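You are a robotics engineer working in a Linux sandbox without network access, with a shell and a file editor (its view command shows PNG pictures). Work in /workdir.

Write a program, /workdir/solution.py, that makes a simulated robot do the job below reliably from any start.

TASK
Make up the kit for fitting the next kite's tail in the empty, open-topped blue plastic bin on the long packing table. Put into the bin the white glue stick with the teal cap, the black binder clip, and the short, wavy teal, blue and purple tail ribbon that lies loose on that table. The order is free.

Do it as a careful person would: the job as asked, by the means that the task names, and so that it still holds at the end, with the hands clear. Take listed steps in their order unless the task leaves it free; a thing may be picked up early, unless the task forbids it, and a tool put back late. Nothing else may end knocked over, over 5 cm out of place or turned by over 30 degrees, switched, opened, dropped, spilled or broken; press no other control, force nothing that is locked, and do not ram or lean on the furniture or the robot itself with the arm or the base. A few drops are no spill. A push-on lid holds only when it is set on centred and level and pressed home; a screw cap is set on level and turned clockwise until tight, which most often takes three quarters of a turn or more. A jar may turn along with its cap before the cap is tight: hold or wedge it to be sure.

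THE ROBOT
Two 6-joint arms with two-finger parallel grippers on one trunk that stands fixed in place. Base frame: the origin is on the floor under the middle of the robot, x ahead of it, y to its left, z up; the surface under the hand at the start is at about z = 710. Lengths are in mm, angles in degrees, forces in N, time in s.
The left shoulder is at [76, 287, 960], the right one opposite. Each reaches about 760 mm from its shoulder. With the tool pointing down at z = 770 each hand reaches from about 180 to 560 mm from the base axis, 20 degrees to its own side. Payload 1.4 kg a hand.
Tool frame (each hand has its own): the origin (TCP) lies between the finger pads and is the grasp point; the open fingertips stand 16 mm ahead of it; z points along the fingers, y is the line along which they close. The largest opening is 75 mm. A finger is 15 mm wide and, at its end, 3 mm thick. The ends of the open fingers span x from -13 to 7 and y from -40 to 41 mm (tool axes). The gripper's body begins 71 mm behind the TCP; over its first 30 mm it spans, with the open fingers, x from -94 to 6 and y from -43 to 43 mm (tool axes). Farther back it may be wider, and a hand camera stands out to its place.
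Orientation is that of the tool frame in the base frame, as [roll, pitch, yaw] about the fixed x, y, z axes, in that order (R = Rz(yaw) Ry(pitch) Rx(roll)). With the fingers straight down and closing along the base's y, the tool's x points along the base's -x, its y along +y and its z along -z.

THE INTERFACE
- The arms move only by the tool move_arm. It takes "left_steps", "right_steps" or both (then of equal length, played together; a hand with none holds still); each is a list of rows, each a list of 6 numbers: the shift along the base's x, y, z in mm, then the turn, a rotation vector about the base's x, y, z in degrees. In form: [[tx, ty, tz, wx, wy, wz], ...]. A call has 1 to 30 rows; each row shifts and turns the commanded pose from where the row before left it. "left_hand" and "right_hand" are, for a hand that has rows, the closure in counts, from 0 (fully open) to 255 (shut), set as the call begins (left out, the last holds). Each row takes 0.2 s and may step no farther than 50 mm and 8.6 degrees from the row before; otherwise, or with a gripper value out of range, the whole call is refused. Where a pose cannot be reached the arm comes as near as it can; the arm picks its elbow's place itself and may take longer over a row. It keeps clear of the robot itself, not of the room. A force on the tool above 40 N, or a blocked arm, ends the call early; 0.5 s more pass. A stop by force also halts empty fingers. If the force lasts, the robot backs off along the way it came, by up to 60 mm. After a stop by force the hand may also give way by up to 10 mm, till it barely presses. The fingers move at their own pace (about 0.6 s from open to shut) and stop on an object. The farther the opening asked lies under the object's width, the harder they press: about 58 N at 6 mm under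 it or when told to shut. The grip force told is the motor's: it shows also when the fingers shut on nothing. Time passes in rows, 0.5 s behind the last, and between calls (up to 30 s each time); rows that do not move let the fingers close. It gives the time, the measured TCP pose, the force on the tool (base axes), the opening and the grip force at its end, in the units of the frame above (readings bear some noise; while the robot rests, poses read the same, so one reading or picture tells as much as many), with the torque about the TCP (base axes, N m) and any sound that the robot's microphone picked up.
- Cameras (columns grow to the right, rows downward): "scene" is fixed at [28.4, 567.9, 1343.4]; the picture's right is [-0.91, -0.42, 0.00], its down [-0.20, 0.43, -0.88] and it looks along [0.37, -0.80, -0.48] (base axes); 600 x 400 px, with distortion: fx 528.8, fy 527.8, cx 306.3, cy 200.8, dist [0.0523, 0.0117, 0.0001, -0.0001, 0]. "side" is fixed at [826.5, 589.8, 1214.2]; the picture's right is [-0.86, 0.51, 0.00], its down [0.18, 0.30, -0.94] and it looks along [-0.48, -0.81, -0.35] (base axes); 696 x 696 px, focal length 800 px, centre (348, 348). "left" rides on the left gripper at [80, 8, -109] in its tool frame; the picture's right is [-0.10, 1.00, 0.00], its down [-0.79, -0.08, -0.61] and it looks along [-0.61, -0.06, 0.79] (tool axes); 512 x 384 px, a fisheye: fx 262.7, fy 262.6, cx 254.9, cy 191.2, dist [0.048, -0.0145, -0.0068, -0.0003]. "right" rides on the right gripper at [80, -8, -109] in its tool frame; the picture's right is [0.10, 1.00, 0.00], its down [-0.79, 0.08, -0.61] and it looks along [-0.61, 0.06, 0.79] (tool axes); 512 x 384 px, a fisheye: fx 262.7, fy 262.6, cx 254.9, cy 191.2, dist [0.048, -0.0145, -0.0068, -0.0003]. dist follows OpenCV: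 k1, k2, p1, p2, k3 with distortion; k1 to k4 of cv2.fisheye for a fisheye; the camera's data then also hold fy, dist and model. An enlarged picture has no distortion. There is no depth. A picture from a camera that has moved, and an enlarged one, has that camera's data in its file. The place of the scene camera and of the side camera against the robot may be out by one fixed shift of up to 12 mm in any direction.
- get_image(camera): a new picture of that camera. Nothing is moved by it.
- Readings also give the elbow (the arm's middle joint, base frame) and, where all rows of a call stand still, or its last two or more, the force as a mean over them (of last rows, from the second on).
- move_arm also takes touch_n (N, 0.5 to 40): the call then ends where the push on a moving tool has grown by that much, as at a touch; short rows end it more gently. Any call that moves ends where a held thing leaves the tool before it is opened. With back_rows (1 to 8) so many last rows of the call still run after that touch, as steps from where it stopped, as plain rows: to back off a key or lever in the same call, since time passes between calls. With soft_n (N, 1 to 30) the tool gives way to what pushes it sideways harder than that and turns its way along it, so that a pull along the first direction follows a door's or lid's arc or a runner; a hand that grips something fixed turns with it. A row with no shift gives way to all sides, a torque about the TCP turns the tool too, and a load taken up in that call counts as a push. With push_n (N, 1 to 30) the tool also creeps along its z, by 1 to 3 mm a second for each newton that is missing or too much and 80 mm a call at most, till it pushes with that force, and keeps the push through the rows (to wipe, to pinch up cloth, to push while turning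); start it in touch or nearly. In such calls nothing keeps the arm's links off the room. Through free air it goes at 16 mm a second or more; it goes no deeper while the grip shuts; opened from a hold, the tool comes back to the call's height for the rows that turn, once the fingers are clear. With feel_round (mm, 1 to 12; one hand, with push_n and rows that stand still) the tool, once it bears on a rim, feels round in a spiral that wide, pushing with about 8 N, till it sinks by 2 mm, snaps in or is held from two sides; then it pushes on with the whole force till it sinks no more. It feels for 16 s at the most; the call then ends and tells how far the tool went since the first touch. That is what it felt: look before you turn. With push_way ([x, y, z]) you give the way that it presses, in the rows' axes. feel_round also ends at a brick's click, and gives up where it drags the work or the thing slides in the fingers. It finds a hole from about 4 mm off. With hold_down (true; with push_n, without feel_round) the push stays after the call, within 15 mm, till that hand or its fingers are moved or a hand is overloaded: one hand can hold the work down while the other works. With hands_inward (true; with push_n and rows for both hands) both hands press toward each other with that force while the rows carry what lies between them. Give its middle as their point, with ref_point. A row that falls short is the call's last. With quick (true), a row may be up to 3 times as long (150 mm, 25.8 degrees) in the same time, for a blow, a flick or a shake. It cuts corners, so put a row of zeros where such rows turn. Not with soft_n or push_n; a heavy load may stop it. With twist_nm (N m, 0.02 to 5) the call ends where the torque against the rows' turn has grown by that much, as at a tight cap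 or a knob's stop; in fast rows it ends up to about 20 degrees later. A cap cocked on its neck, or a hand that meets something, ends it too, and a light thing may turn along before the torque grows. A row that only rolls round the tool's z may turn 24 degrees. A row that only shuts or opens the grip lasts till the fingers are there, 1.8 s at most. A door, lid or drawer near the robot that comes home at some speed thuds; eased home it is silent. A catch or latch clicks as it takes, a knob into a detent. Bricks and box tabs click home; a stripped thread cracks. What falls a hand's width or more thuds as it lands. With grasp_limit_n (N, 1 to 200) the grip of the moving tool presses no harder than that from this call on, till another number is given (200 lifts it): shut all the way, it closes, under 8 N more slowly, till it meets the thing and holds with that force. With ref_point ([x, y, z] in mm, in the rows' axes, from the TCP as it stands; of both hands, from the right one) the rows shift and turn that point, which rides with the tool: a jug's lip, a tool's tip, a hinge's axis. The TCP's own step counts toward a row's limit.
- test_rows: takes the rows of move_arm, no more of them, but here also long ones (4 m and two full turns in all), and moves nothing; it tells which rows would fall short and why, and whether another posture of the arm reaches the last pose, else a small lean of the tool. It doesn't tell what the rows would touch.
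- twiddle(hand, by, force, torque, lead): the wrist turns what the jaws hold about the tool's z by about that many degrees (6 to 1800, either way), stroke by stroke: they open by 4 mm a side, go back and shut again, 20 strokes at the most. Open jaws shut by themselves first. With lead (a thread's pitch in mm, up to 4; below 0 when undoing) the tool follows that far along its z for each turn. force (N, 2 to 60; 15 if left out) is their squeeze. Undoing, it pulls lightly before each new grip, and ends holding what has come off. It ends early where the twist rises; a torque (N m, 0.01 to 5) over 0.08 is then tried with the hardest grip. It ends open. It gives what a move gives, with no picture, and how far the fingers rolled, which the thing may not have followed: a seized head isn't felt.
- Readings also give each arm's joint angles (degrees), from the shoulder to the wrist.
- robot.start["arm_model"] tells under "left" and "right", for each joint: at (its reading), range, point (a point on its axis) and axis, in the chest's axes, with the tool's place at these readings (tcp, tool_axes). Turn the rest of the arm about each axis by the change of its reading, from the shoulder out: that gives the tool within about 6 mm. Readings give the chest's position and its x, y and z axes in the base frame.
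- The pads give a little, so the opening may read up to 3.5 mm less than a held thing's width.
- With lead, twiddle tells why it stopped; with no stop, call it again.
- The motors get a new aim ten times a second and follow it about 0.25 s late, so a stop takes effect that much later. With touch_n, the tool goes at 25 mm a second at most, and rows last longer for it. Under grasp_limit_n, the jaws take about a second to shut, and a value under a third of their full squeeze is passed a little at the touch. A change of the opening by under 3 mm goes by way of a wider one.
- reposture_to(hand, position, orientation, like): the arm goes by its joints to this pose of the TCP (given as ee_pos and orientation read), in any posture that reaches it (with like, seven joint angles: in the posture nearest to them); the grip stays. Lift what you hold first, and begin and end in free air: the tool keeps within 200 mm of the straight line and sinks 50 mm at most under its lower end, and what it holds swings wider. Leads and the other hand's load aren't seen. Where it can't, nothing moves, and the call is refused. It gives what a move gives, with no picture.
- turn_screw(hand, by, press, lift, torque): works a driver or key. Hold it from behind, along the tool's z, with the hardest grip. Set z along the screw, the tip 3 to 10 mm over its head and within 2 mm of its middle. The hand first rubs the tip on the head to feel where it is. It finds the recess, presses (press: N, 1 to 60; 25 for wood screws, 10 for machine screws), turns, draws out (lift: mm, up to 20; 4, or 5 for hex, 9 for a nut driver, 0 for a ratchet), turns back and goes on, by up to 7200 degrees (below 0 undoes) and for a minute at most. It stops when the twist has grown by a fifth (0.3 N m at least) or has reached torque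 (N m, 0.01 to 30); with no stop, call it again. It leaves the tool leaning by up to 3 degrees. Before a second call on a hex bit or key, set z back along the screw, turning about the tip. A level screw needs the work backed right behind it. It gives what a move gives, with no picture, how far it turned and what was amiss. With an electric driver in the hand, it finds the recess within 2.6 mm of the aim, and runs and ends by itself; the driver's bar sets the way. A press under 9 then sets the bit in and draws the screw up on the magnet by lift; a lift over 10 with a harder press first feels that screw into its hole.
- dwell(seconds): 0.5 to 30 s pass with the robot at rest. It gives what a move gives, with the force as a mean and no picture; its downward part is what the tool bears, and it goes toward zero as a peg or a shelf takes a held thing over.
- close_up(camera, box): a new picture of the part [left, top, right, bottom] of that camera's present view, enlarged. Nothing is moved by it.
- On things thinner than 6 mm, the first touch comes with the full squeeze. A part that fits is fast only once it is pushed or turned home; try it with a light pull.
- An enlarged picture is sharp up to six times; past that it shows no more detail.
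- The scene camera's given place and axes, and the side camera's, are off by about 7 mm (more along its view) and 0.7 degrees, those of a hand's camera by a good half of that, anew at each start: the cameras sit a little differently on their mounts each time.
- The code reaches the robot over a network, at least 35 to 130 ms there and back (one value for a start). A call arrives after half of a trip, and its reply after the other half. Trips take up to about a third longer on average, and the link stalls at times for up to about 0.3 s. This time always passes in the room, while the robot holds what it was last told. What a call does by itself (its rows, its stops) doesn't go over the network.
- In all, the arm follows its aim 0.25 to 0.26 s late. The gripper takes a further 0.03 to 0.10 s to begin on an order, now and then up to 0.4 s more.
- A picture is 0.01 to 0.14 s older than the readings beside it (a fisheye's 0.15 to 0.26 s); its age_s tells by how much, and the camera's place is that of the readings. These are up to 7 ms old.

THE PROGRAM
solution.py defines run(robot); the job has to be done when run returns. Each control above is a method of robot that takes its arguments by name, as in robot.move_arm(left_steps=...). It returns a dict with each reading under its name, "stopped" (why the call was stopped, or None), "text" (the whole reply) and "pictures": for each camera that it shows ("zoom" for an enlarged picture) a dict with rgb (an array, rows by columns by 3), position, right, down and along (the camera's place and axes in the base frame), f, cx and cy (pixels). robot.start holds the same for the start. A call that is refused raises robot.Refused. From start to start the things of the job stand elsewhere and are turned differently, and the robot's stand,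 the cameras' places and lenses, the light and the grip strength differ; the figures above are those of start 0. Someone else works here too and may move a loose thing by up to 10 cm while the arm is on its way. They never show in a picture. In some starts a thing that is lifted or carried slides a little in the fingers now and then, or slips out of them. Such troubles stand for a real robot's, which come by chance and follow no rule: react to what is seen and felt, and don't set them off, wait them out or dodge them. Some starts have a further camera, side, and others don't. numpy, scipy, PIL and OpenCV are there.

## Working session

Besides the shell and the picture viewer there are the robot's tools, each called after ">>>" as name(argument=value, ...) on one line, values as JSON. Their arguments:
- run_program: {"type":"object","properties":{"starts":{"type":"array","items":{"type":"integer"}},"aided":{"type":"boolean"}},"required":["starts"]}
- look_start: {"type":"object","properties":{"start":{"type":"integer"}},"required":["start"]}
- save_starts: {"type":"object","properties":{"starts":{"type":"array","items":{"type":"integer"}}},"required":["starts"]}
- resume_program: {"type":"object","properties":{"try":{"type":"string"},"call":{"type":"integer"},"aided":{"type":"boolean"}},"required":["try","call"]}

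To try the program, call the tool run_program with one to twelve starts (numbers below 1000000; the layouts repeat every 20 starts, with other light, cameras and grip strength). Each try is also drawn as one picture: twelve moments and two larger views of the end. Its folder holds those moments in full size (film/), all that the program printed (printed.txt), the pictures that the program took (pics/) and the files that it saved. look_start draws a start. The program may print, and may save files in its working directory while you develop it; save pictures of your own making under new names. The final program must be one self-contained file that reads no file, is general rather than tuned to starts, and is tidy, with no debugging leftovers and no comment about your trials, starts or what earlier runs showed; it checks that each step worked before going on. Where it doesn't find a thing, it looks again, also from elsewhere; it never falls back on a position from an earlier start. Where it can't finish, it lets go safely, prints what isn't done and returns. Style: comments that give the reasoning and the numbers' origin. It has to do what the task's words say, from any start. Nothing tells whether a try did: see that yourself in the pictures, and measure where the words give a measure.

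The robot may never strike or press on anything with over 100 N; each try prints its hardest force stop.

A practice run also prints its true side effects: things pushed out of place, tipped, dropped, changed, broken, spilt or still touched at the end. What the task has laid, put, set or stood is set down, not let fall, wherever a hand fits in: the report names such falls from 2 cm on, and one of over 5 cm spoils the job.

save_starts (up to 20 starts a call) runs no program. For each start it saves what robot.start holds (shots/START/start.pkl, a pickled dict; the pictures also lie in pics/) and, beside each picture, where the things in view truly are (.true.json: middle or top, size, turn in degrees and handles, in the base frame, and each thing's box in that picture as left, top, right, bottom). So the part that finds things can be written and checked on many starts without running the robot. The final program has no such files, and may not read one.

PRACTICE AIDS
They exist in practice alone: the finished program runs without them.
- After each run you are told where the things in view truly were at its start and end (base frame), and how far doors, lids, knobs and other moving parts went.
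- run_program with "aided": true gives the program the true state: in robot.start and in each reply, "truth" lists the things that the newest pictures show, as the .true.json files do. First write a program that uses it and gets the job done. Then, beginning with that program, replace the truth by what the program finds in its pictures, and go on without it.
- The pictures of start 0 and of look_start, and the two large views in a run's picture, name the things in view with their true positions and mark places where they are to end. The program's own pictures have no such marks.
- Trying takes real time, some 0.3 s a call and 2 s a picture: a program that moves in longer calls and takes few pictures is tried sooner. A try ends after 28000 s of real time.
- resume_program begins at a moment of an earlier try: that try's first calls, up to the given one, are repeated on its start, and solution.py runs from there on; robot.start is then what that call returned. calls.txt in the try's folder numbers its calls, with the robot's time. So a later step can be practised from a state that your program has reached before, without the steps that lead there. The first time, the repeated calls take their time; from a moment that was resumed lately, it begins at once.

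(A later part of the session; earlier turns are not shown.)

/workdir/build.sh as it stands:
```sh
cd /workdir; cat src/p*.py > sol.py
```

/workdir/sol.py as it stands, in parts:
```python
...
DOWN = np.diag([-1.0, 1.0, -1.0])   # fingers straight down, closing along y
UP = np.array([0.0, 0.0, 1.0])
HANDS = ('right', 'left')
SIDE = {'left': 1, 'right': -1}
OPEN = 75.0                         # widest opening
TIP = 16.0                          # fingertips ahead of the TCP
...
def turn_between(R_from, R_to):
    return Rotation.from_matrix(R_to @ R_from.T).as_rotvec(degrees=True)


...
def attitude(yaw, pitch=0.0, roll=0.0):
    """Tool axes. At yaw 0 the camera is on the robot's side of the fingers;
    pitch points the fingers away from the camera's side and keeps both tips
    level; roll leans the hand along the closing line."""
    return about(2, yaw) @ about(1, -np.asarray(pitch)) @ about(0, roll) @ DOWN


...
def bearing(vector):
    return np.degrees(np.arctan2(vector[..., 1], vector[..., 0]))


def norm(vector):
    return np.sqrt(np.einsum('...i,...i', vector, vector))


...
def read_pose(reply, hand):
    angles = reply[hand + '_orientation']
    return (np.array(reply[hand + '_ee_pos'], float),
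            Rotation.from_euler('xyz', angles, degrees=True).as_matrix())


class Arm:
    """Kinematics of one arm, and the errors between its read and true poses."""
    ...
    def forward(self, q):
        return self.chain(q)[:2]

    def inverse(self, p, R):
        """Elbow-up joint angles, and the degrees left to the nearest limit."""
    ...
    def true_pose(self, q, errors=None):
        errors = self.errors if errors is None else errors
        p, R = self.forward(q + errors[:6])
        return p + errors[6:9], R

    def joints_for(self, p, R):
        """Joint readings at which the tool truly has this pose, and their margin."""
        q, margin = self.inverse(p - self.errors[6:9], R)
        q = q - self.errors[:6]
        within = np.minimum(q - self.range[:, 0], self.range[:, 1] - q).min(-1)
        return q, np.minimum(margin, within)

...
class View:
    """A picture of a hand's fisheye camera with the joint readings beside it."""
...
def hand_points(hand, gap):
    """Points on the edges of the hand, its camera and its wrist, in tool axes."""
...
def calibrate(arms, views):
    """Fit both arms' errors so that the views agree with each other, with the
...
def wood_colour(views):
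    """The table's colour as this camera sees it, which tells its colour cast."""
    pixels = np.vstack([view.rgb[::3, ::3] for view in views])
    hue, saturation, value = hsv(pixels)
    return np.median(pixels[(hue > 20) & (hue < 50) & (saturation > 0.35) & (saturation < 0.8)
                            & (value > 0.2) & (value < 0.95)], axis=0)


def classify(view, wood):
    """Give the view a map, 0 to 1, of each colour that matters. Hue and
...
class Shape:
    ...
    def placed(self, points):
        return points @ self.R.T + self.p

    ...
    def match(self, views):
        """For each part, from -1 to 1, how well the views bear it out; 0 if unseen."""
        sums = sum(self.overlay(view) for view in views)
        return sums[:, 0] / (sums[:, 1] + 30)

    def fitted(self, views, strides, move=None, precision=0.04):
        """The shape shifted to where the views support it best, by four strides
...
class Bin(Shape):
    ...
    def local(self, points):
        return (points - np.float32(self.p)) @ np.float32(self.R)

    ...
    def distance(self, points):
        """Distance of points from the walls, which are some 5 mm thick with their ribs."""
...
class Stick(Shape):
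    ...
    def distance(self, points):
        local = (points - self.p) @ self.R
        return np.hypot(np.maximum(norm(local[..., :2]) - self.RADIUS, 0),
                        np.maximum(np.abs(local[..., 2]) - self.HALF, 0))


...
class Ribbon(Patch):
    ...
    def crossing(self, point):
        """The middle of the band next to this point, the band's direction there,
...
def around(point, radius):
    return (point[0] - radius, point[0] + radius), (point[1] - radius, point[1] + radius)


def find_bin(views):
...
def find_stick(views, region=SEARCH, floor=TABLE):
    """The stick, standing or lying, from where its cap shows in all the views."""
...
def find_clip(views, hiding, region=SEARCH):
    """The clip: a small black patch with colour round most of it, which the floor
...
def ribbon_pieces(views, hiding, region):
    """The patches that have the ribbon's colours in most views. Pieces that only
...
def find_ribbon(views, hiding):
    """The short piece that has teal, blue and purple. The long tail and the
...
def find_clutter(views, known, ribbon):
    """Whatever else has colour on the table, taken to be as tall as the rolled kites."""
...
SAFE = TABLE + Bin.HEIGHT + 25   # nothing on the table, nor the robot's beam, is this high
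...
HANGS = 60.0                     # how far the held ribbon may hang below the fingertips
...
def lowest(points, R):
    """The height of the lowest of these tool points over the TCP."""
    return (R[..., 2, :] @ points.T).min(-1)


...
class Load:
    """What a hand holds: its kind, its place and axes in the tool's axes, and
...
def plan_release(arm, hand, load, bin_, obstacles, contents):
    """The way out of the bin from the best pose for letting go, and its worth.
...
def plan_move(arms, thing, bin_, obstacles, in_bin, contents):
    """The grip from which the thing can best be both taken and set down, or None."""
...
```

```bash
cd /workdir && cat src/p4_see.py
```

```text
# ------------------------------------------------------------------- colours

WOOD = np.array([152.0, 110.0, 67.0])   # the table's colour in a balanced picture


def ramp(value, low, high):
    return np.clip((value - low) / (high - low), 0, 1)


def band(hue, low, high):
    return ramp(hue, low - 5, low + 5) * ramp(hue, high + 5, high - 5)


def hsv(rgb):
    return cv2.split(cv2.cvtColor(np.float32(rgb) / 255, cv2.COLOR_RGB2HSV))


def wood_colour(views):
    """The table's colour as this camera sees it, which tells its colour cast."""
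    pixels = np.vstack([view.rgb[::3, ::3] for view in views])
    hue, saturation, value = hsv(pixels)
    return np.median(pixels[(hue > 20) & (hue < 50) & (saturation > 0.35) & (saturation < 0.8)
                            & (value > 0.2) & (value < 0.95)], axis=0)


def classify(view, wood):
    """Give the view a map, 0 to 1, of each colour that matters. Hue and
    saturation hold in sun and shade alike. In balanced pictures they measure:
    wood 30 and 0.55, bin 218 to 250 and over 0.25, cap 165 to 187 and 0.3 to 0.6,
    ribbon 170 to 335 and over 0.55, clip and stick's body under 0.3."""
    view.balanced = np.float32(view.rgb * (WOOD / wood))
    hue, saturation, value = hsv(view.balanced + 2)
    view.free = np.float32(free_of_hand(view, 3))
    wooden = band(hue, 21, 42) * ramp(saturation, 0.28, 0.42)
    lit = np.median(value[wooden > 0.5]) if wooden.sum() > 3000 else WOOD[0] / 255
    warm = np.maximum(band(hue, 5, 60), ramp(saturation, 0.3, 0.18))
    grey = warm * ramp(saturation, 0.44, 0.3)
    # Blur tints the rim of a dark thing with the wood round it.
    dull = warm * ramp(saturation, 0.5, 0.36)
    view.maps = {
        'wood': wooden,
        'grey': grey,
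        'black': dull * ramp(value / lit, 0.85, 0.6),
        'white': grey * ramp(value / lit, 0.3, 0.5),
        'teal': band(hue, 145, 196) * ramp(saturation, 0.14, 0.26) * ramp(saturation, 0.78, 0.66),
        'blue': band(hue, 214, 265) * ramp(saturation, 0.12, 0.24),
        'ribbon': band(hue, 158, 342) * ramp(saturation, 0.3, 0.45),
        'colour': (1 - band(hue, 18, 50)) * ramp(saturation, 0.25, 0.4)}


def mosaic(views, images, grid, hiding=()):
    """The views' images averaged at the grid's points, and how many views see
    each point. What the things in hiding cover is left out."""
    total = count = 0
    for view, image in zip(views, images):
        free = view.free.copy()
        for thing in hiding:
            box, masks = draw(view, thing.parts())
            free[box] *= cv2.dilate(np.max(masks, axis=0), disc(3)) == 0
        seen = view.sample(np.dstack([np.atleast_3d(image) * free[..., None], free]), grid)
        total, count = total + seen[..., :-1], count + seen[..., -1]
    return np.squeeze(total / np.maximum(count, 0.3)[..., None]), count


def colour_mosaic(views, name, grid, hiding=()):
    return mosaic(views, [view.maps[name] for view in views], grid, hiding)


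def peaks(score, grid, count, apart):
    """The grid's points with the highest scores, each well apart from the others."""
    score = score.copy()
    for _ in range(count):
        best = np.unravel_index(score.argmax(), score.shape)
        if score[best] <= 0:
            return
        yield grid[best]
        score[norm(grid - grid[best]) < apart] = 0


# -------------------------------------------------------------------- shapes

def draw(view, parts):
    """The window of the picture that the parts fall in, and each part's mask in
    it. A part is a list of solids, given as points, and of flat faces."""
    outlines = [[(view.project(points), solid) for points, solid in part] for part in parts]
    every = np.vstack([pixels for part in outlines for pixels, _ in part])
    size = view.rgb.shape[1::-1]
    low = np.clip(every.min(0) - 6, 0, np.subtract(size, 2)).astype(int)
    high = np.clip(every.max(0) + 7, low + 2, size).astype(int)
    masks = []
    for part in outlines:
        mask = np.zeros((high - low)[::-1], np.uint8)
        for pixels, solid in part:
            corners = ((pixels - low) * 16).astype(np.int32)
            cv2.fillPoly(mask, [cv2.convexHull(corners) if solid else corners], 255,
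                         cv2.LINE_AA, shift=4)
        masks.append(mask.astype(np.float32) / 255)
    return (slice(low[1], high[1]), slice(low[0], high[0])), masks


class Shape:
    """A rigid thing at a place p with axes R, that can be laid over pictures."""

    PARTS = ()   # in its own axes, each part hiding those after it

    def __init__(self, p, R):
        self.p, self.R = np.array(p, float), R

    def placed(self, points):
        return points @ self.R.T + self.p

    def parts(self):
        return [[(self.placed(points), solid) for points, solid in part] for part in self.PARTS]

    def moved(self, x, y, yaw=0.0):
        return type(self)(self.p + (x, y, 0), about(2, yaw) @ self.R)

    def evidence(self, view):
        """For each part a map from -1 (not its colour) to 1 (its colour)."""
        raise NotImplementedError

    def overlay(self, view):
        """For each part: the evidence under it, and how many of its pixels are in sight."""
        if type(self) not in view.evidence:
            view.evidence[type(self)] = [image * view.free for image in self.evidence(view)]
        box, masks = draw(view, self.parts())
        sums, open_to_sight = [], 1
        for mask, image in zip(masks, view.evidence[type(self)]):
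            mask, open_to_sight = mask * open_to_sight, open_to_sight * (1 - mask)
            sums.append(((mask * image[box]).sum(), (mask * view.free[box]).sum()))
        return np.array(sums, float)

    def support(self, views):
        return sum(self.overlay(view)[:, 0].sum() for view in views)

    def match(self, views):
        """For each part, from -1 to 1, how well the views bear it out; 0 if unseen."""
        sums = sum(self.overlay(view) for view in views)
        return sums[:, 0] / (sums[:, 1] + 30)

    def fitted(self, views, strides, move=None, precision=0.04):
        """The shape shifted to where the views support it best, by four strides
        at most in each argument of move, so that it can't slide off to a look-alike."""
        move, strides = move or self.moved, np.array(strides, float)
        start = np.vstack([np.zeros(len(strides)), np.eye(len(strides))]) - 0.2
        best = minimize(lambda x: -move(*x * strides).support(views), start[0],
                        method='Nelder-Mead', bounds=[(-4, 4)] * len(strides),
                        options={'initial_simplex': start, 'xatol': precision, 'fatol': np.inf})
        return move(*best.x * strides)


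def bin_faces():
    """The bin's floor and walls: 232 by 145 at the rim, a little less at the
    foot, 125 high, and cut down to 69 between two cheeks at its +x end."""
    def at(x, y, z):
        return x * (112 + z * 4 / 125), y * (69.5 + z * 3 / 125), z
    faces = [[at(-1, -1, 0), at(1, -1, 0), at(1, 1, 0), at(-1, 1, 0)],
             [at(-1, -1, 0), at(-1, 1, 0), at(-1, 1, 125), at(-1, -1, 125)],
             [at(1, -1, 0), at(1, 1, 0), at(1, 1, 125), at(1, 0.87, 125), at(1, 0.87, 69),
              at(1, -0.87, 69), at(1, -0.87, 125), at(1, -1, 125)]]
    faces += [[at(-1, y, 0), at(1, y, 0), at(1, y, 125), at(-1, y, 125)] for y in (-1, 1)]
    # The fisheye bends long edges, so they are drawn in pieces.
    return [(outline(face, 40), False) for face in faces]


class Bin(Shape):
    PARTS = (bin_faces(),)
    HEIGHT, FLOOR = 125.0, 3.0

    def evidence(self, view):
        # A wall seen edge-on mirrors the table and turns dark grey, and the label is white.
        maps = view.maps
        likeness = np.maximum(np.maximum(maps['blue'], 0.85 * maps['black']), 0.4 * maps['grey'])
        return [2 * likeness - 1]

    def local(self, points):
        return (points - np.float32(self.p)) @ np.float32(self.R)

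    def holds(self, point):
        return bool((np.abs(self.local(point)[:2]) < (112, 70)).all())

    def distance(self, points):
        """Distance of points from the walls, which are some 5 mm thick with their ribs."""
        x, y, z = np.moveaxis(self.local(points), -1, 0)
        y = np.abs(y)
        above, across = np.maximum(z - self.HEIGHT, 0) ** 2, np.maximum(y - 73, 0) ** 2
        sides = np.maximum(np.abs(x) - 117, 0) ** 2 + np.maximum(np.abs(y - 70.5) - 2.5, 0) ** 2
        back = np.maximum(np.abs(x + 113) - 3, 0) ** 2 + across
        ledge = (np.maximum(np.abs(x + 110) - 6, 0) ** 2 + across
                 + np.maximum(np.abs(z - 109) - 9, 0) ** 2)
        front = np.maximum(np.abs(x - 113.5) - 3.5, 0) ** 2
        low = front + across + np.maximum(z - 70, 0) ** 2
        cheeks = front + np.maximum(np.abs(y - 67.5) - 5.5, 0) ** 2
        tall = np.minimum(np.minimum(sides, back), cheeks) + above
        return np.sqrt(np.minimum(np.minimum(tall, ledge), low))


class Stick(Shape):
    """25 across and 97 long about its middle, with the domed cap toward its +z."""
    NAME = 'glue stick'
    RADIUS, HALF = 12.3, 48.5
    PARTS = ([(np.vstack([ring(11.5, 11), ring(11.5, 43), ring(8, 47.5)]), True)],
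             [(np.vstack([ring(10.5, -47.5), ring(11, 11)]), True)])
    POINTS = np.vstack([ring(12.3, z, 8) for z in np.linspace(-48.5, 47, 7)])

    @property
    def upright(self):
        return self.R[2, 2] > 0.9

    def evidence(self, view):
        # The body has teal print on it.
        maps = view.maps
        return [2 * maps['teal'] - 1, 2 * np.maximum(maps['white'], 0.5 * maps['teal']) - 1]

    def distance(self, points):
        local = (points - self.p) @ self.R
        return np.hypot(np.maximum(norm(local[..., :2]) - self.RADIUS, 0),
                        np.maximum(np.abs(local[..., 2]) - self.HALF, 0))


class Clip(Shape):
    """A wedge 32 wide along its y, lying on one side, with wire handles that
    reach out along +x from its thin edge. Its place is the middle of the wedge."""
    NAME = 'binder clip'
    REST = 7.0
    WEDGE = np.array([(x, y, z) for x, z in ((-8, -7), (11, -7), (11, -3), (-4, 8))
                      for y in (-16, 16)], float)
    # Drawing adds a pixel all round, which matters on so small a thing.
    PARTS = ([(0.92 * WEDGE, True)],)
    POINTS = np.vstack([WEDGE, [(x, y, -3) for x in (22, 32, 42) for y in (-7, 7)]])

    def evidence(self, view):
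        # It is black, but glare can turn a face white.
        return [2 * np.maximum(view.maps['black'], 0.75 * view.maps['grey']) - 1]

    def wires(self, views):
        """How much duller the ground is under the handles than beside them."""
        grid = self.placed(level_grid((17, 42), (-22, 22.1), -2, 1.0))
        warmth = [view.balanced[..., 0] - view.balanced[..., 2] for view in views]
        across = np.median(mosaic(views, warmth, grid)[0], axis=0)
        return min(across[:9].mean(), across[-9:].mean()) - across[14:-14].mean()

    def distance(self, points):
        local = np.abs((points - self.p) @ self.R - (17, 0, 1))
        return norm(np.maximum(local - (26, 16, 9), 0))


class Patch:
    """Something of no fixed shape: a mask on a level grid, and the height of its top."""

    def __init__(self, mask, grid, top):
        self.mask, self.grid, self.top = mask, grid, top
        self.step = grid[1, 0, 0] - grid[0, 0, 0]
        self.field = self.step * cv2.distanceTransform(np.uint8(~mask), cv2.DIST_L2, 5)

    def distance(self, points):
        cells = np.rint((points[..., :2] - self.grid[0, 0, :2]) / self.step).astype(int)
        inside = np.clip(cells, 0, np.subtract(self.mask.shape, 1))
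        aside = self.field[inside[..., 0], inside[..., 1]] + self.step * norm(cells - inside)
        return np.hypot(aside, np.maximum(points[..., 2] - self.top, 0))


class Ribbon(Patch):
    """20 wide and some 220 long. Its hue runs from teal to magenta, so it tells
    the place along it; the blue middle arches about 10 off the table."""
    NAME = 'ribbon'
    LEVEL, MIDDLE_HUE = 4.0, 220.0

    def __init__(self, mask, grid, hue):
        super().__init__(mask, grid, grid[0, 0, 2] + 8)
        self.cells, self.hues = grid[mask], hue[mask]
        self.p = self.cells.mean(0)

    def crossing(self, point):
        """The middle of the band next to this point, the band's direction there,
        and how plainly it runs that way (0 to 1)."""
        for _ in range(3):
            near = self.cells[norm(self.cells[:, :2] - point[:2]) < 22]
            if len(near) < 12:
                return point, 0.0, 0.0
            spreads, ways = np.linalg.eigh(np.cov(near[:, :2].T))
            across = np.append(ways[:, 0], 0)
            point = point + across * ((near.mean(0) - point) @ across)
        return point, bearing(ways[:, 1]), 1 - spreads[0] / spreads[1]


# ------------------------------------------------------------ finding things

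# The part of the table that either hand can reach.
SEARCH = (190, 800), (-380, 380)


def around(point, radius):
    return (point[0] - radius, point[0] + radius), (point[1] - radius, point[1] + radius)


def find_bin(views):
    grid = level_grid(*SEARCH, TABLE + 40, 5.0)
    blue, count = colour_mosaic(views, 'blue', grid)
    solid = np.float32((blue > 0.7) & (count > min(1.5, len(views) - 0.5)))
    for x, y, _ in peaks(cv2.GaussianBlur(solid, (0, 0), 10), grid, 1, 0):
        guesses = [Bin((x, y, TABLE), about(2, yaw)).fitted(views, (25, 25, 15), precision=0.2)
                   for yaw in range(0, 360, 45)]
        best = max(guesses, key=lambda guess: guess.support(views))
        # The ends differ only by the cut-down wall, so both get a closer fit.
        ends = [best.moved(0, 0, yaw).fitted(views, (20, 8, 4), precision=0.1) for yaw in (0, 180)]
        best = max(ends, key=lambda guess: guess.support(views)).fitted(views, (3, 3, 1.5))
        if best.match(views)[0] > 0.65:
            return best
    return None


def find_stick(views, region=SEARCH, floor=TABLE):
    """The stick, standing or lying, from where its cap shows in all the views."""
    guesses = []
    for height in (85.0, Stick.RADIUS):
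        grid = level_grid(*region, floor + height, 3.0)
        teal, count = colour_mosaic(views, 'teal', grid)
        score = cv2.GaussianBlur(teal * np.minimum(count, 2.5), (0, 0), 2) - 0.4
        for x, y, _ in peaks(score, grid, 3, 25):
            if height > Stick.RADIUS:
                standing = Stick((x, y, floor + Stick.HALF), np.eye(3))
                guesses.append(standing.fitted(views, (4, 4)))
            else:
                # The middle of the cap is 29 from the middle of the stick.
                lying = [Stick((x, y, floor + height) - 29 * heading(yaw),
                               about(2, yaw) @ about(1, 90)) for yaw in range(0, 360, 15)]
                lying = max(lying, key=lambda guess: guess.support(views))
                guesses.append(lying.fitted(views, (4, 4, 6)))
    # Both the cap and the white body must be there: the ribbon's end is teal too.
    scores = [(guess.match(views) - (0.4, 0.55)).min() for guess in guesses]
    return guesses[int(np.argmax(scores))] if guesses and max(scores) > 0 else None


def find_clip(views, hiding, region=SEARCH):
    """The clip: a small black patch with colour round most of it, which the floor
    beyond the table's edge and the gap between the tables are not."""
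    grid = level_grid(*region, TABLE + Clip.REST, 2.0)
    images = [np.dstack([view.maps['black'], view.maps['wood'], view.maps['colour']])
              for view in views]
    colours, count = mosaic(views, images, grid, hiding)
    black, wood, colour = cv2.split(colours)
    seen = np.float32(count > 0.5)
    inner, outer = np.float32(disc(4)), np.float32(disc(16)) - np.pad(disc(12), 4)
    core = cv2.filter2D(black * np.minimum(count / min(2, len(views)), 1), -1, inner / inner.sum())
    # The kites' prints have dark patches too, so other colours count for little.
    ground = (cv2.filter2D((wood + 0.15 * colour) * seen, -1, outer)
              / np.maximum(cv2.filter2D(seen, -1, outer), outer.sum() / 2))
    score = core * ground
    for place in peaks(score - 0.6, grid, 1, 0):
        return fit_clip(views, place)
    return None


def fit_clip(views, place):
    guesses = [Clip(place, about(2, yaw)) for yaw in range(0, 180, 15)]
    best = max(guesses, key=lambda guess: guess.support(views))
    ends = [best.moved(0, 0, yaw).fitted(views, (2, 2, 10)) for yaw in (0, 180)]
    return max(ends, key=lambda end: end.wires(views))


def ribbon_pieces(views, hiding, region):
    """The patches that have the ribbon's colours in most views. Pieces that only
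    a glint or a finger parts count as one."""
    grid = level_grid(*region, TABLE + Ribbon.LEVEL, 2.0)
    images = [np.dstack([view.balanced * view.maps['ribbon'][..., None], view.maps['ribbon']])
              for view in views]
    colours, count = mosaic(views, images, grid, hiding)
    mask = (colours[..., 3] > 0.5) & (count > 0.5)
    hue = hsv(colours[..., :3])[0]
    number, labels = cv2.connectedComponents(cv2.dilate(np.uint8(mask), disc(4)))
    pieces = [mask & (labels == label) for label in range(1, number)]
    return [Ribbon(piece, grid, hue) for piece in pieces if piece.sum() > 60]


def find_ribbon(views, hiding):
    """The short piece that has teal, blue and purple. The long tail and the
    kites have such colours too, but are far larger."""
    best, most = None, 10
    for piece in ribbon_pieces(views, hiding, SEARCH):
        shares = np.histogram(piece.hues, (158, 203, 250, 342))[0]
        if np.ptp(piece.cells, axis=0).max() < 260 and shares.sum() < 2000 and shares.min() > most:
            best, most = piece, shares.min()
    return best


def find_clutter(views, known, ribbon):
    """Whatever else has colour on the table, taken to be as tall as the rolled kites."""
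    grid = level_grid(*SEARCH, TABLE + 10, 3.0)
    colour, count = colour_mosaic(views, 'colour', grid, known)
    mask = (colour > 0.6) & (count > 1.5)
    if ribbon:
        mask &= ribbon.distance(grid) > 12
    mask = cv2.morphologyEx(np.uint8(mask), cv2.MORPH_OPEN, disc(3))
    return Patch(mask > 0, grid, TABLE + 42)
```

```bash
cd /workdir && cat solution.py && cat exp.py && cat data.py && cat t13.py && cat tile.py && ls runs | tail -30
```

```text
import sys; sys.path.insert(0,'/workdir')
from exp import *
X.show=lambda *a,**k:None
SURVEY=[((300,-130,960),0,0,0),((330,-50,900),-45,0,0),((380,-20,930),0,10,0),((450,-10,930),25,20,0),((530,-20,910),90,0,-30),((380,-30,900),90,0,-10)]
def run(robot):
    x=X(robot)
    x.go('left',[280,330,980],DOWN)
    for h,sg in (('right',1),('left',-1)):
        for p,yaw,pit,roll in SURVEY:
            p=np.array(p)*[1,sg,1]
            if x.go(h,p,ori(sg*yaw,pit,sg*roll)) is not None: x.img(h)
        x.go(h,[280,-330*sg,980],DOWN)
    x.save()
import numpy as np, pickle, time
from kin import *
class X:
    def __init__(s,robot):
        s.r=robot; st=robot.start; s.last=st
        if 'arm_model' not in st: st=dict(pickle.load(open('/workdir/shots/0/start.pkl','rb')))
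        s.arm={h:Arm(st,h) for h in('left','right')}
        s.cmd={h:[np.array(robot.start[h+'_ee_pos']),rpy(robot.start[h+'_orientation'])] for h in s.arm}
        s.log=[('start',robot.start)]
    def pose(s,h): return np.array(s.last[h+'_ee_pos']),rpy(s.last[h+'_orientation'])
    def show(s,h,tag=''):
        r=s.last; p,R=s.pose(h)
        print(tag,h,'t',r['t'],'pos',p,'err',(p-s.cmd[h][0]).round(1),Rot.from_matrix(R@s.cmd[h][1].T).as_rotvec(degrees=True).round(1),'F',r[h+'_contact_force'],r.get(h+'_mean force'),'gap',r[h+'_finger_gap'],r[h+'_grasp_force'],'stop',r['stopped'],[l for l in r['text'].split('\n') if not l.startswith(('left_','right_','t:','chest')) and 'joints allow' not in l])
    def send(s,h,poses,hold=2,tag='',**kw):
        rows=[]; p0,R0=s.cmd[h]
        for p,R in poses:
            rows.append(list(map(float,np.r_[p-p0,Rot.from_matrix(R@R0.T).as_rotvec(degrees=True)]))); p0,R0=p,R
        rows+=[[0]*6]*hold
        while rows:
            s.last=s.r.move_arm(**{h+'_steps':rows[:30]},**kw); rows=rows[30:]
        s.cmd[h]=[p0,R0]; s.log.append(('go',h,p0,R0,s.last)); s.show(h,tag); return s.last
    def line(s,h,p,R=None,step=25,**kw):
        p0,R0=s.cmd[h]; R=R0 if R is None else R; p=np.array(p,float); w=Rot.from_matrix(R@R0.T).as_rotvec(degrees=True)
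        n=int(max(1,np.ceil(np.linalg.norm(p-p0)/step),np.ceil(np.linalg.norm(w)/7)))
        return s.send(h,[(p0+(p-p0)*k/n,rotv(w*k/n)@R0) for k in range(1,n+1)],**kw)
    def go(s,h,p,R,**kw):
        a=s.arm[h]; q1,m=a.ik(p,R)
        if m<0: print('UNREACHABLE',h,p,q1.round(0),m); return None
        q0,_=a.ik(*s.cmd[h]); n=1
        while True:
            P=[a.fk(q0+(q1-q0)*k/n) for k in range(n+1)]
            if all(np.linalg.norm(P[k+1][0]-P[k][0])<35 and np.linalg.norm(Rot.from_matrix(P[k+1][1]@P[k][1].T).as_rotvec(degrees=True))<7.5 for k in range(n)): break
            n+=1
        return s.send(h,P[1:-1]+[(np.array(p,float),R)],**kw)
    def img(s,c):
        r=s.r.get_image(camera=c); s.log.append(('img',c,s.last,r)); return r['pictures'][c]
    def zoom(s,c,b):
        r=s.r.close_up(camera=c,box=[int(round(v)) for v in b]); s.log.append(('zoom',c,s.last,r)); return r['pictures']['zoom']
    def save(s): pickle.dump(s.log,open('log.pkl','wb'))
CAL0={'left':np.array([0.1,1.1,-1.3,3.3,2.3,0.1,5.5,-4.5,0.2]),'right':np.array([0.4,0.2,-0.4,-0.3,1.3,-0.6,-2.8,0.2,-0.2])}
def tocmd(x,h,p,R):
    a=x.arm[h]; q,m=a.ik(np.array(p,float)-CAL0[h][6:],R); return a.fk(q-CAL0[h][:6])
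def counts(gap): return int(round(255*(1-gap/75)))
def peek(x,p,rad=110,cam='side'):
    from camlib import proj
    c=x.log[0][1]['pictures'][cam]; H,W=c['rgb'].shape[:2]; p=np.array(p,float); u=proj(c,p); r=rad*c['f']/np.linalg.norm(p-c['position'])
    u=np.clip(u,r,[W-r,H-r]); x.zoom(cam,[u[0]-r,u[1]-r,u[0]+r,u[1]+r]); tr(x.log[-1][-1])
def tr(r):
    for t in r.get('truth',[]):
        if t['name'] in('curled ribbon','glue stick','binder clip','bin marked TAILS'): print('      ',{k:v for k,v in t.items() if k not in('size','handles')})
import pickle,glob,numpy as np
def survey(n):
    d=glob.glob(f'/workdir/runs/00[67]_start{n}')[0]; L=pickle.load(open(d+'/log.pkl','rb')); st=L[0][1]
    V=[(h,st,st['pictures'][h]) for h in('left','right')]+[(e[1],e[2],e[3]['pictures'][e[1]]) for e in L if e[0]=='img' and e[1] in('left','right')]
    T={}
    for t in st.get('truth',[]): T[t['name']]=t
    for e in L:
        if e[0]=='img':
            for t in e[3].get('truth',[]): T[t['name']]=t
    return st,V,T
_C={}
def calibrated(n):
    import sol
    if not _C:
        for f in glob.glob('/workdir/cal_1_*.pkl'): _C.update(pickle.load(open(f,'rb')))
    st,V,T=survey(n); arms={h:sol.Arm(st,h) for h in sol.HANDS}
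    for h in arms: arms[h].errors=_C[n][0][h]
    return arms,[sol.View(arms[h],h,c,r) for h,r,c in V],T
def seen(n):
    import sol
    arms,views,T=calibrated(n)
    for h in arms:
        w=sol.wood_colour([v for v in views if v.hand==h])
        for v in views:
            if v.hand==h: sol.classify(v,w)
    return arms,views,T
def world(n):
    import sol
    D={}
    for f in glob.glob('/workdir/det_1*.pkl'): D.update(pickle.load(open(f,'rb')))
    d=D[n]; b,s,c=sol.Bin(*d[0]),sol.Stick(*d[1]),sol.Clip(*d[2]); m,g,h=d[3]; h[m]=d[5]
    if not _C:
        for f in glob.glob('/workdir/cal_1_*.pkl'): _C.update(pickle.load(open(f,'rb')))
    st,V,T=survey(n); arms={k:sol.Arm(st,k) for k in sol.HANDS}
    for k in arms: arms[k].errors=_C[n][0][k]
    return arms,b,s,c,sol.Ribbon(m,g,h),sol.Patch(*d[4])
def ypr(R):
    from scipy.spatial.transform import Rotation
    y,p,r=Rotation.from_matrix(R@np.diag([-1.,1,-1])).as_euler('ZYX',degrees=True); return np.array([y,-p,r]).round().astype(int)
from data import *
from sol import *
import time,sys
np.set_printoptions(precision=0,suppress=True,linewidth=220)
for n in map(int,sys.argv[1:]):
    arms,b,s,c,r,k=world(n); contents=[]; line=f'{n} bin {b.p[:2]}'
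    for t,obs in ((c,[s,r]),(r,[s]),(s,[])):
        t0=time.time(); g=plan_move(arms,t,b,[b,Beam,k]+obs,[b,Beam]+obs[:1],contents)
        if g is None: line+=f'\n   {t.NAME} NONE'; continue
        p,R=g.release.poses[0]; L=Load(t,g.p,g.R); m=p+R@L.p; contents.append((m,60))
        line+=f'\n   {t.NAME[:6]} {g.hand[0]} {ypr(g.R)} clr {g.path.clear:.0f} g{g.gap} w {g.worth:.0f}/{g.total:.0f} | at {b.local(m)[:2]} {ypr(R)} clr {g.release.clear:.0f} fall {m[2]-713-L.rest:.0f} {time.time()-t0:.0f}s'
    print(line,flush=True)
import sys, cv2, numpy as np
out=sys.argv[1]; cols=int(sys.argv[2]); H=int(sys.argv[3])
ims=[]
for f in sys.argv[4:]:
    im=cv2.imread(f); s=H/im.shape[0]
    im=cv2.resize(im,None,fx=s,fy=s,interpolation=cv2.INTER_AREA if s<1 else cv2.INTER_CUBIC)
    cv2.putText(im,'/'.join(f.split('/')[-3:]).replace('pics/','').replace('.png',''),(3,14),0,0.45,(0,255,255),1); ims.append(im)
W=max(i.shape[1] for i in ims)
ims=[np.pad(i,((0,H-i.shape[0]),(0,W-i.shape[1]),(0,0))) for i in ims]
while len(ims)%cols: ims.append(np.zeros_like(ims[0]))
cv2.imwrite(out,np.vstack([np.hstack(ims[i:i+cols]) for i in range(0,len(ims),cols)]))
002_start0
003_start0
004_start10
004_start2
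005_start0
006_start100
006_start101
006_start102
006_start103
006_start104
006_start105
006_start106
006_start107
006_start108
006_start109
007_start110
007_start111
007_start112
007_start113
007_start114
007_start115
007_start116
007_start117
007_start118
007_start119
```

View /workdir/start0/pics/000_scene.png

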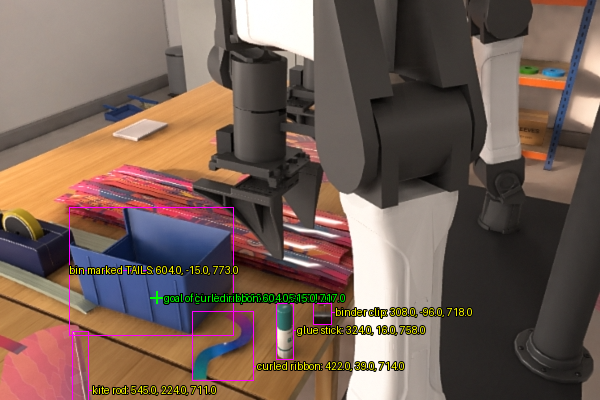

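View /workdir/start0/pics/000_right.png

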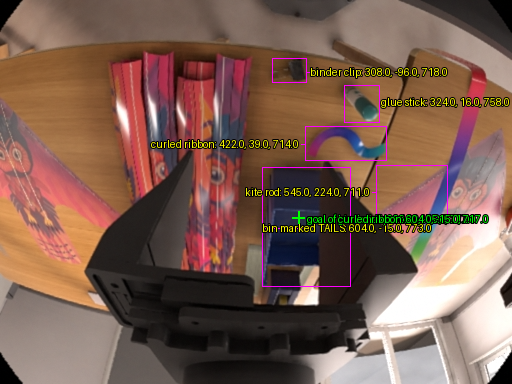

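```bash
cd /workdir && sh build.sh && cat > t15.py <<'E'
import pickle,glob,numpy as np
from sol import *
np.set_printoptions(precision=2,suppress=True,linewidth=200)
rows={h:[] for h in HANDS}
for n in range(100,120):
    d=glob.glob(f'/workdir/runs/00[67]_start{n}')[0]; L=pickle.load(open(d+'/log.pkl','rb')); st=L[0][1]
    arms={h:Arm(st,h) for h in HANDS}; last={h:arms[h].inverse(*read_pose(st,h))[0] for h in HANDS}
    E={h:[] for h in HANDS}
    for e in L:
        if e[0]=='go':
            h=e[1]; qc=arms[h].inverse(e[2],e[3])[0]; qr=arms[h].inverse(*read_pose(e[4],h))[0]
            E[h].append(np.r_[qr-qc,qc-last[h]]); last[h]=qc
    for h in HANDS:
        A=np.array(E[h]); out=[]
        for j in range(6):
            m=np.abs(A[:,6+j])>2
            X=np.c_[np.ones(m.sum()),-np.sign(A[m,6+j])]; c=np.linalg.lstsq(X,A[m,j],rcond=None)[0]
            out.append((c[0],c[1],np.std(A[m,j]-X@c)))
        rows[h].append(out)
        if n<103: print(n,h,'\n',np.array(out).T)
for h in HANDS:
    A=np.array(rows[h]); print(h,'mean\n',A.mean(0).T,'\nstd\n',A.std(0).T)
E
python3 t15.py; cat runs/006_start100/calls.txt | head -20
```

```text
100 right 
 [[-0.    0.14 -0.13  0.15 -0.07  0.07]
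 [ 0.18  0.66  0.42  0.29  0.34  0.22]
 [ 0.05  0.14  0.24  0.14  0.1   0.04]]
100 left 
 [[ 0.07 -0.14  0.3  -0.1   0.06  0.05]
 [ 0.18  0.4   0.14  0.33  0.33  0.27]
 [ 0.11  0.18  0.24  0.16  0.01  0.15]]
101 right 
 [[-0.05 -0.18  0.01  0.16  0.04 -0.01]
 [ 0.09  0.41 -0.01  0.13  0.21  0.22]
 [ 0.13  0.36  0.35  0.27  0.13  0.14]]
101 left 
 [[ 0.16 -0.12 -0.05  0.16  0.08 -0.  ]
 [ 0.2   0.48  0.3   0.18  0.36  0.33]
 [ 0.14  0.23  0.49  0.38  0.12  0.2 ]]
102 right 
 [[ 0.07  0.1  -0.31  0.14 -0.04  0.08]
 [ 0.36  0.54  0.06  0.26  0.34  0.24]
 [ 0.11  0.16  0.33  0.26  0.12  0.15]]
102 left 
 [[-0.   -0.01 -0.03  0.11  0.05  0.  ]
 [ 0.14  0.76  0.58  0.14  0.13  0.31]
 [ 0.16  0.25  0.34  0.22  0.13  0.16]]
right mean
 [[ 0.05  0.01 -0.01  0.06 -0.01  0.06]
 [ 0.2   0.6   0.3   0.22  0.33  0.26]
 [ 0.11  0.17  0.26  0.19  0.1   0.14]] 
std
 [[0.08 0.11 0.16 0.11 0.06 0.08]
 [0.08 0.11 0.19 0.09 0.06 0.07]
 [0.04 0.07 0.08 0.04 0.03 0.05]]
left mean
 [[ 0.04 -0.01  0.    0.04  0.01  0.03]
 [ 0.19  0.58  0.35  0.23  0.31  0.32]
 [ 0.14  0.23  0.38  0.27  0.11  0.17]] 
std
 [[0.09 0.12 0.17 0.1  0.06 0.1 ]
 [0.06 0.09 0.13 0.09 0.08 0.08]
 [0.05 0.08 0.15 0.09 0.03 0.06]]
1 2.7 s move_arm
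2 4.2 s move_arm
3 4.3 s get_image
4 6.7 s move_arm
5 6.7 s get_image
6 9.1 s move_arm
7 9.2 s get_image
8 10.9 s move_arm
9 11.0 s get_image
10 14.0 s move_arm
11 14.1 s get_image
12 16.0 s move_arm
13 16.1 s get_image
14 19.7 s move_arm
15 22.1 s move_arm
16 22.1 s get_image
17 24.5 s move_arm
18 24.6 s get_image
19 27.0 s move_arm
20 27.0 s get_image
```

```bash
cd /workdir && cat > src/p6_motion.py <<'E'


# -------------------------------------------------------------------- motion

# Degrees by which friction holds each joint back, whichever way it moves.
LAG = np.array([0.2, 0.6, 0.35, 0.25, 0.3, 0.3])
REST = [[0.0] * 6]


class Setback(Exception):
    """A step did not turn out as planned, so the table must be looked at anew."""


class Hand:
    """One arm with its gripper and camera, steered by where the tool truly is."""

    def __init__(self, robot, name):
        self.robot, self.name = robot, name
        self.arm, self.reply = Arm(robot.start, name), robot.start
        self.aim, self.lead, self.way = self.joints, np.zeros(6), np.zeros(6)
        self.wood = None
        self.trail = []   # the poses by which it has come down from free air

    @property
    def joints(self):
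        return self.arm.inverse(*read_pose(self.reply, self.name))[0]

    @property
    def pose(self):
        return self.arm.true_pose(self.joints)

    @property
    def gap(self):
        return self.reply[self.name + '_finger_gap']

    def look(self):
        picture = self.robot.get_image(camera=self.name)['pictures'][self.name]
        view = View(self.arm, self.name, picture, self.reply)
        if self.wood is not None:
            classify(view, self.wood)
        return view

    def play(self, rows, **options):
        """Send rows. After a stop the arm takes its next rows from where it stands."""
        self.reply = self.robot.move_arm(**{self.name + '_steps': rows}, **options)
        if self.reply['stopped']:
            self.aim, self.lead, self.way = self.joints, np.zeros(6), np.zeros(6)
            raise Setback(f"the {self.name} arm was stopped: {self.reply['stopped']}")

    def set_gap(self, gap):
        self.play(REST * 2, **{self.name + '_hand': int(round(255 * (1 - gap / OPEN)))})

    def drive(self, course, stride=30.0):
        """Run through these joint readings, leading each joint by its lag."""
        aims, last = [self.aim], self.joints
        for q in course:
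            way = np.where(np.abs(q - last) > 0.05, np.sign(q - last), self.way)
            self.lead = np.where(way == self.way, self.lead, way * LAG)
            self.way, last = way, q
            pieces = int(2 * np.abs(q + self.lead - aims[-1]).max()) + 1
            aims += list(np.linspace(aims[-1], q + self.lead, pieces + 1)[1:])
        # The half-degree pieces are joined into rows of one stride or 6 degrees.
        places, axes = self.arm.forward(np.array(aims))
        rows, first = [], 0
        for k in range(1, len(aims)):
            shift, swing = places[k] - places[first], turn_between(axes[first], axes[k])
            if norm(shift) > stride or norm(swing) > 6 or k == len(aims) - 1:
                rows.append([*map(float, shift), *map(float, swing)])
                first = k
        self.aim, rows = aims[-1], rows + REST
        for k in range(0, len(rows), 30):
            self.play(rows[k:k + 30])
        miss = last - self.joints
        if np.abs(miss).max() < 2.5:
            self.lead = self.lead + miss
        else:
            # That is more than friction explains: not all rows were carried out.
            self.aim, self.lead, self.way = self.joints, np.zeros(6), np.zeros(6)

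    def settle(self, p, R, within, tries=4):
        """Correct the pose till it is within so many mm, and return what is left."""
        for left in range(tries, -1, -1):
            now = self.pose
            # A degree moves the far parts of the hand by some 2 mm.
            miss = max(norm(now[0] - p), 2 * norm(turn_between(now[1], R)))
            if miss < within or not left:
                return miss
            self.drive([self.arm.joints_for(p, R)[0]])

    def travel(self, p, R, load=None):
        """Go through free air by the joints, with the shoulder raised on the way
        as far as it takes to keep the hand and its load over everything."""
        points = hand_points(self.name, OPEN)
        points = points if load is None else np.vstack([points, load.points])
        part = np.linspace(0, 1, 41)[:, None]
        direct = self.joints + part * (self.arm.joints_for(p, R)[0] - self.joints)
        for hump in range(0, 33, 4):
            course = direct - hump * np.sin(np.pi * part) * np.eye(6)[1]
            places, axes = self.arm.true_pose(course)
            heights = places[:, 2] + lowest(points, axes)
            if heights.min() > min(heights[0], heights[-1], SAFE + HANGS) - 3:
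                break
        self.drive(course[1:])
        if self.settle(p, R, 6, 2) > 15:
            raise Setback(f'the {self.name} arm fell short of its pose')

    def follow(self, poses):
        """Go along the poses of a path, two at a time, correcting on the way."""
        for k in range(0, len(poses), 2):
            self.drive([self.arm.joints_for(*pose)[0] for pose in poses[k:k + 2]], 10.0)
            if self.settle(*poses[k:k + 2][-1], 3.5, 2) > 12:
                raise Setback(f'something holds the {self.name} hand back')

    def descend(self, poses):
        for k in range(0, len(poses), 2):
            self.trail += poses[k:k + 2]
            self.follow(poses[k:k + 2])

    def ascend(self, steps=None):
        """Go back up the trail, all the way or by so many of its steps."""
        height = self.pose[0][2]
        self.trail = self.trail[:1] + [pose for pose in self.trail[1:] if pose[0][2] > height + 4]
        way = self.trail[::-1][:steps]
        self.follow(way)
        del self.trail[len(self.trail) - len(way):]

    def park(self):
        """Stand aside, high up and out of the other arm's way."""
        self.travel(np.array([260.0, 380.0 * SIDE[self.name], 1000.0]), DOWN)
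E
cat > src/p7_job.py <<'E'


# ------------------------------------------------------------------- the job

# Where the right hand looks from (place, yaw, pitch, roll); the left mirrors it.
# Every joint differs between them, as the calibration needs, and the last two
# look along the table from its side, past the bin's walls.
LOOKOUTS = (((300, -130, 960), 0, 0, 0), ((330, -50, 900), -45, 0, 0),
            ((380, -20, 930), 0, 10, 0), ((450, -10, 930), 25, 20, 0),
            ((530, -20, 910), 90, 0, -30), ((380, -30, 900), 90, 0, -10))
ORDER = (Clip, Ribbon, Stick)
# What the opening reads on each thing: its width, less up to 3.5 that the pads give.
HELD = {Clip: (26, 35), Ribbon: (0.6, 22), Stick: (18, 28)}
HOVER = 3   # steps of a path above its foot from which the thing is looked at again


def holds(hand, kind):
    return HELD[kind][0] < hand.gap < HELD[kind][1]


class Job:
    def __init__(self, robot):
        self.robot = robot
        self.hands = {name: Hand(robot, name) for name in HANDS}
        self.arms = {name: hand.arm for name, hand in self.hands.items()}
        self.bin = self.clutter = None
        self.loose = {}    # for each kind, the thing as it lies on the table
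        self.packed = {}   # for each kind in the bin, the thing in the bin's own axes

    def survey(self, round_=0):
        """Pictures of the table. Later rounds look from somewhat different places."""
        views = []
        for name, hand in self.hands.items():
            mirror = -SIDE[name]
            for place, yaw, pitch, roll in LOOKOUTS:
                p = np.multiply(place, (1, mirror, 1)) + 0.0
                R = attitude(mirror * yaw, pitch, mirror * roll)
                hand.travel(p, R)
                views.append(hand.look())
            hand.park()
        return views

    def get_ready(self):
        start = self.robot.start
        views = [View(self.arms[name], name, start['pictures'][name], start) for name in HANDS]
        self.hands['left'].park()
        views += self.survey()
        miss, counts = calibrate(self.arms, views)
        note('calibration', miss, counts)
        for name, hand in self.hands.items():
            hand.wood = wood_colour([view for view in views if view.hand == name])
        for view in views:
            classify(view, self.hands[view.hand].wood)
        self.take_stock(views)

    def take_stock(self, views):
        self.bin = find_bin(views)
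        if self.bin is None:
            raise Setback('the bin is not in sight')
        stick = find_stick(views)
        hiding = [thing for thing in (self.bin, stick) if thing]
        things = {Stick: stick, Clip: find_clip(views, hiding), Ribbon: find_ribbon(views, hiding)}
        self.loose = {kind: thing for kind, thing in things.items()
                      if thing and not self.bin.holds(thing.p)}
        for kind in self.loose:
            self.packed.pop(kind, None)
        self.clutter = find_clutter(views, hiding, things[Ribbon])
        note('stock', self.bin.p, bearing(self.bin.R[:, 0]), {k.NAME: t.p for k, t in self.loose.items()})

    def surroundings(self, kind):
        """Obstacles on the table, obstacles at the bin, and the bin's contents."""
        others = [thing for other, thing in self.loose.items() if other is not kind]
        at_bin = [self.bin, Beam] + [thing for thing in others if isinstance(thing, Stick)]
        contents = [(self.bin.placed(place), 60) for place in self.packed.values()]
        return [self.bin, Beam, self.clutter] + others, at_bin, contents

    def pick_up(self, hand, thing, grip):
        kind, poses = type(thing), grip.path.poses
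        hand.set_gap(grip.gap)
        hand.travel(*poses[-1])
        hand.look()
        hand.descend(poses[HOVER:][::-1])
        view = hand.look()
        if kind is Ribbon:
            spot = grip.p + TIP * grip.R[:, 2]
            pieces = ribbon_pieces([view], [], around(spot, 60))
            piece = min(pieces, key=lambda piece: piece.distance(spot), default=None)
            if piece is None:
                raise Setback('the ribbon is no longer there')
            shift = (piece.crossing(spot)[0] - spot) * (1, 1, 0)
        else:
            seen = thing.fitted([view], (3, 3) if kind is Stick and thing.upright else (3, 3, 5))
            shift = seen.p - thing.p
            note('refit', seen.match([view]), bearing(seen.R[:, 0]) - bearing(thing.R[:, 0]))
            if seen.match([view]).min() < 0.2:
                raise Setback(f'the {kind.NAME} is no longer there')
            thing = seen
        note('shift', shift)
        poses = [(p + shift, R) for p, R in poses[:HOVER + 1]]
        hand.settle(*poses[-1], 1.5)
        hand.descend(poses[1:-1][::-1])
        hand.settle(*poses[1], 1.5)
        hand.descend(poses[:1])
        if kind is Ribbon:
            hand.drive([hand.arm.joints_for(poses[0][0] - 4 * UP, grip.R)[0]])
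        else:
            hand.settle(*poses[0], 1.5)
        hand.look()
        hand.set_gap(0)
        load = Load(thing, *hand.pose)
        note('closed', hand.gap, hand.pose[0] - poses[0][0])
        if not holds(hand, kind):
            raise Setback(f'the fingers missed the {kind.NAME}')
        hand.ascend(2)
        hand.look()
        hand.ascend()
        if not holds(hand, kind):
            raise Setback(f'the {kind.NAME} slipped')
        hand.look()
        return load

    def put_down(self, hand, load):
        kind = load.kind
        path, _ = plan_release(hand.arm, hand.name, load, self.bin, *self.surroundings(kind)[1:])
        if path is None:
            raise Setback('no way into the bin')
        poses = path.poses
        note('release', path.clear, poses[0])
        if kind is Ribbon:
            p, R = hand.pose
            hand.follow([(p + UP * HANGS, R)])
        hand.travel(*poses[-1], load)
        view = hand.look()
        seen = self.bin.fitted([view], (3, 3, 1))
        note('bin', self.bin.match([view]), seen.match([view]), seen.p - self.bin.p, hand.gap)
        hand.descend(poses[1:][::-1])
        hand.settle(*poses[1], 2)
        hand.descend(poses[:1])
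        if load.standing:
            hand.drive([hand.arm.joints_for(poses[0][0] - 4 * UP, poses[0][1])[0]])
        note('down', hand.gap, hand.pose[0] - poses[0][0])
        hand.look()
        p, R = hand.pose
        hand.set_gap(load.release)
        self.packed[kind] = self.bin.local(p + R @ load.p)
        del self.loose[kind]
        hand.ascend(4)
        hand.look()
        hand.ascend()
        hand.look()

    def pack_next(self):
        for kind in ORDER:
            thing = self.loose.get(kind)
            grip = thing and plan_move(self.arms, thing, self.bin, *self.surroundings(kind))
            if grip:
                break
        else:
            raise Setback('no way was found to take what is left')
        hand = self.hands[grip.hand]
        note('plan', kind.NAME, grip.hand, (grip.p, grip.R), grip.gap, grip.path.clear)
        try:
            self.put_down(hand, self.pick_up(hand, thing, grip))
        finally:
            if hand.trail:
                hand.set_gap(grip.gap)
                hand.ascend()
            hand.set_gap(OPEN)
            hand.park()


def run(robot):
    job = Job(robot)
    job.get_ready()
    for _ in range(7):
        try:
            if len(job.packed) == len(ORDER):
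                break
            job.pack_next()
        except Setback as setback:
            print('Looking again:', setback)
            job.take_stock(job.survey())
    job.survey()
E
cat > dev_tail.py <<'E'


# ---- development logging (not part of the final program)
import pickle, time, traceback
np.set_printoptions(precision=1, suppress=True, linewidth=200)
LOG = []
def _fmt(a):
    if isinstance(a, tuple) and len(a) == 2 and np.shape(a[1]) == (3, 3):
        y, p, r = Rotation.from_matrix(a[1] @ DOWN).as_euler('ZYX', degrees=True)
        return f'{np.round(a[0])}{np.round([y, -p, r])}'
    if isinstance(a, (float, np.floating)): return f'{a:.2f}'
    if isinstance(a, np.ndarray) and np.abs(a).max() <= 1: return str([round(float(v), 2) for v in a.ravel()])
    return str(a)
def note(*a):
    line = f"[{sum(e[0] != 'note' for e in LOG) - 1}|p{sum(e[0] == 'get_image' for e in LOG)}] " + ' '.join(map(_fmt, a))
    LOG.append(('note', line)); open('notes.txt', 'a').write(line + '\n')
class _Proxy:
    def __init__(s, r): s.r, s.start, s.Refused = r, r.start, r.Refused
    def __getattr__(s, name):
        def call(**k):
            out = getattr(s.r, name)(**k); LOG.append((name, k, out)); return out
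        return call
_run, _init, _print = run, Job.__init__, print
def print(*a): note('PRINT', *a); _print(*a)
JOBS = []
def _init2(s, r): JOBS.append(s); _init(s, r)
Job.__init__ = _init2
def run(robot):
    LOG.append(('start', {}, robot.start)); t = time.process_time()
    try: _run(_Proxy(robot))
    except BaseException: note(traceback.format_exc()); raise
    finally:
        note('cpu', time.process_time() - t)
        j = JOBS[-1]
        pickle.dump({'log': LOG, 'errors': {h: a.errors for h, a in j.arms.items()}, 'wood': {h: a.wood for h, a in j.hands.items()},
                     'bin': j.bin and (j.bin.p, j.bin.R)}, open('log.pkl', 'wb'))
E
cat > build.sh <<'E'
cd /workdir; cat src/p*.py > sol.py; cat sol.py dev_tail.py > solution.py
E
sh build.sh; python3 -c "import solution"; python3 - <<'E'
import pickle
from sol import *
st=pickle.load(open('shots/0/start.pkl','rb'))
for h in HANDS:
    a=Arm(st,h); print(a.inverse(np.array([260.,380*SIDE[h],1000]),DOWN), a.range.T)
E
```

```text
(array([-18.1643415 ,  -3.22679689, 103.1882774 ,  80.03851949,
        90.        , -18.1643415 ]), np.float64(7.961480506848062)) [[-148.  -88.    2.  -88.    2. -118.]
 [ 173.  118.  175.   88.  178.  118.]]
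(array([-18.11135331,  -3.17761421, 103.14726223,  80.03035198,
        90.        , -18.11135331]), np.float64(7.969648024182419)) [[-148.  -88.    2.  -88.    2. -118.]
 [ 173.  118.  175.   88.  178.  118.]]
```

>>> run_program(starts=[0], aided=true)

```text
start 0: the program ran to its end; ended at 640 s after 426 calls; force stops 0; side effects: none; picture: runs/009_start0/film.png
truly, at the start (base frame, mm): glue stick middle [324.0, 16.0, 758.0], turned -91.0 degrees; bin marked TAILS middle [604.0, -15.0, 773.0], turned 93.0 degrees; binder clip middle [308.0, -96.0, 718.0], turned -156.0 degrees; curled ribbon middle [422.0, 39.0, 714.0]; kite rod middle [545.0, 224.0, 711.0]
truly, at the end (base frame, mm): glue stick middle [566.0, -16.0, 763.0], turned -35.0 degrees; bin marked TAILS middle [604.0, -15.0, 773.0], turned 93.0 degrees; binder clip middle [597.0, -44.0, 723.0], turned 4.0 degrees; curled ribbon middle [635.0, 18.0, 722.0]; kite rod middle [497.0, 426.0, 711.0]; long rainbow tail middle [496.0, 340.0, 695.0]; kite rod middle [541.0, 471.0, 711.0]; crumpled tissue middle [388.0, 662.0, 717.0]; kite rod middle [545.0, 224.0, 711.0]
truly, parts that move: tape reel turns from 0 (shut) to 360 (open) degrees: 0 at the start, 0 to 0 on the way, 0 at the end
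Looking again: something holds the left hand back
Looking again: no way was found to take what is left
Looking again: no way was found to take what is left
Looking again: no way was found to take what is left
Looking again: no way was found to take what is left
```

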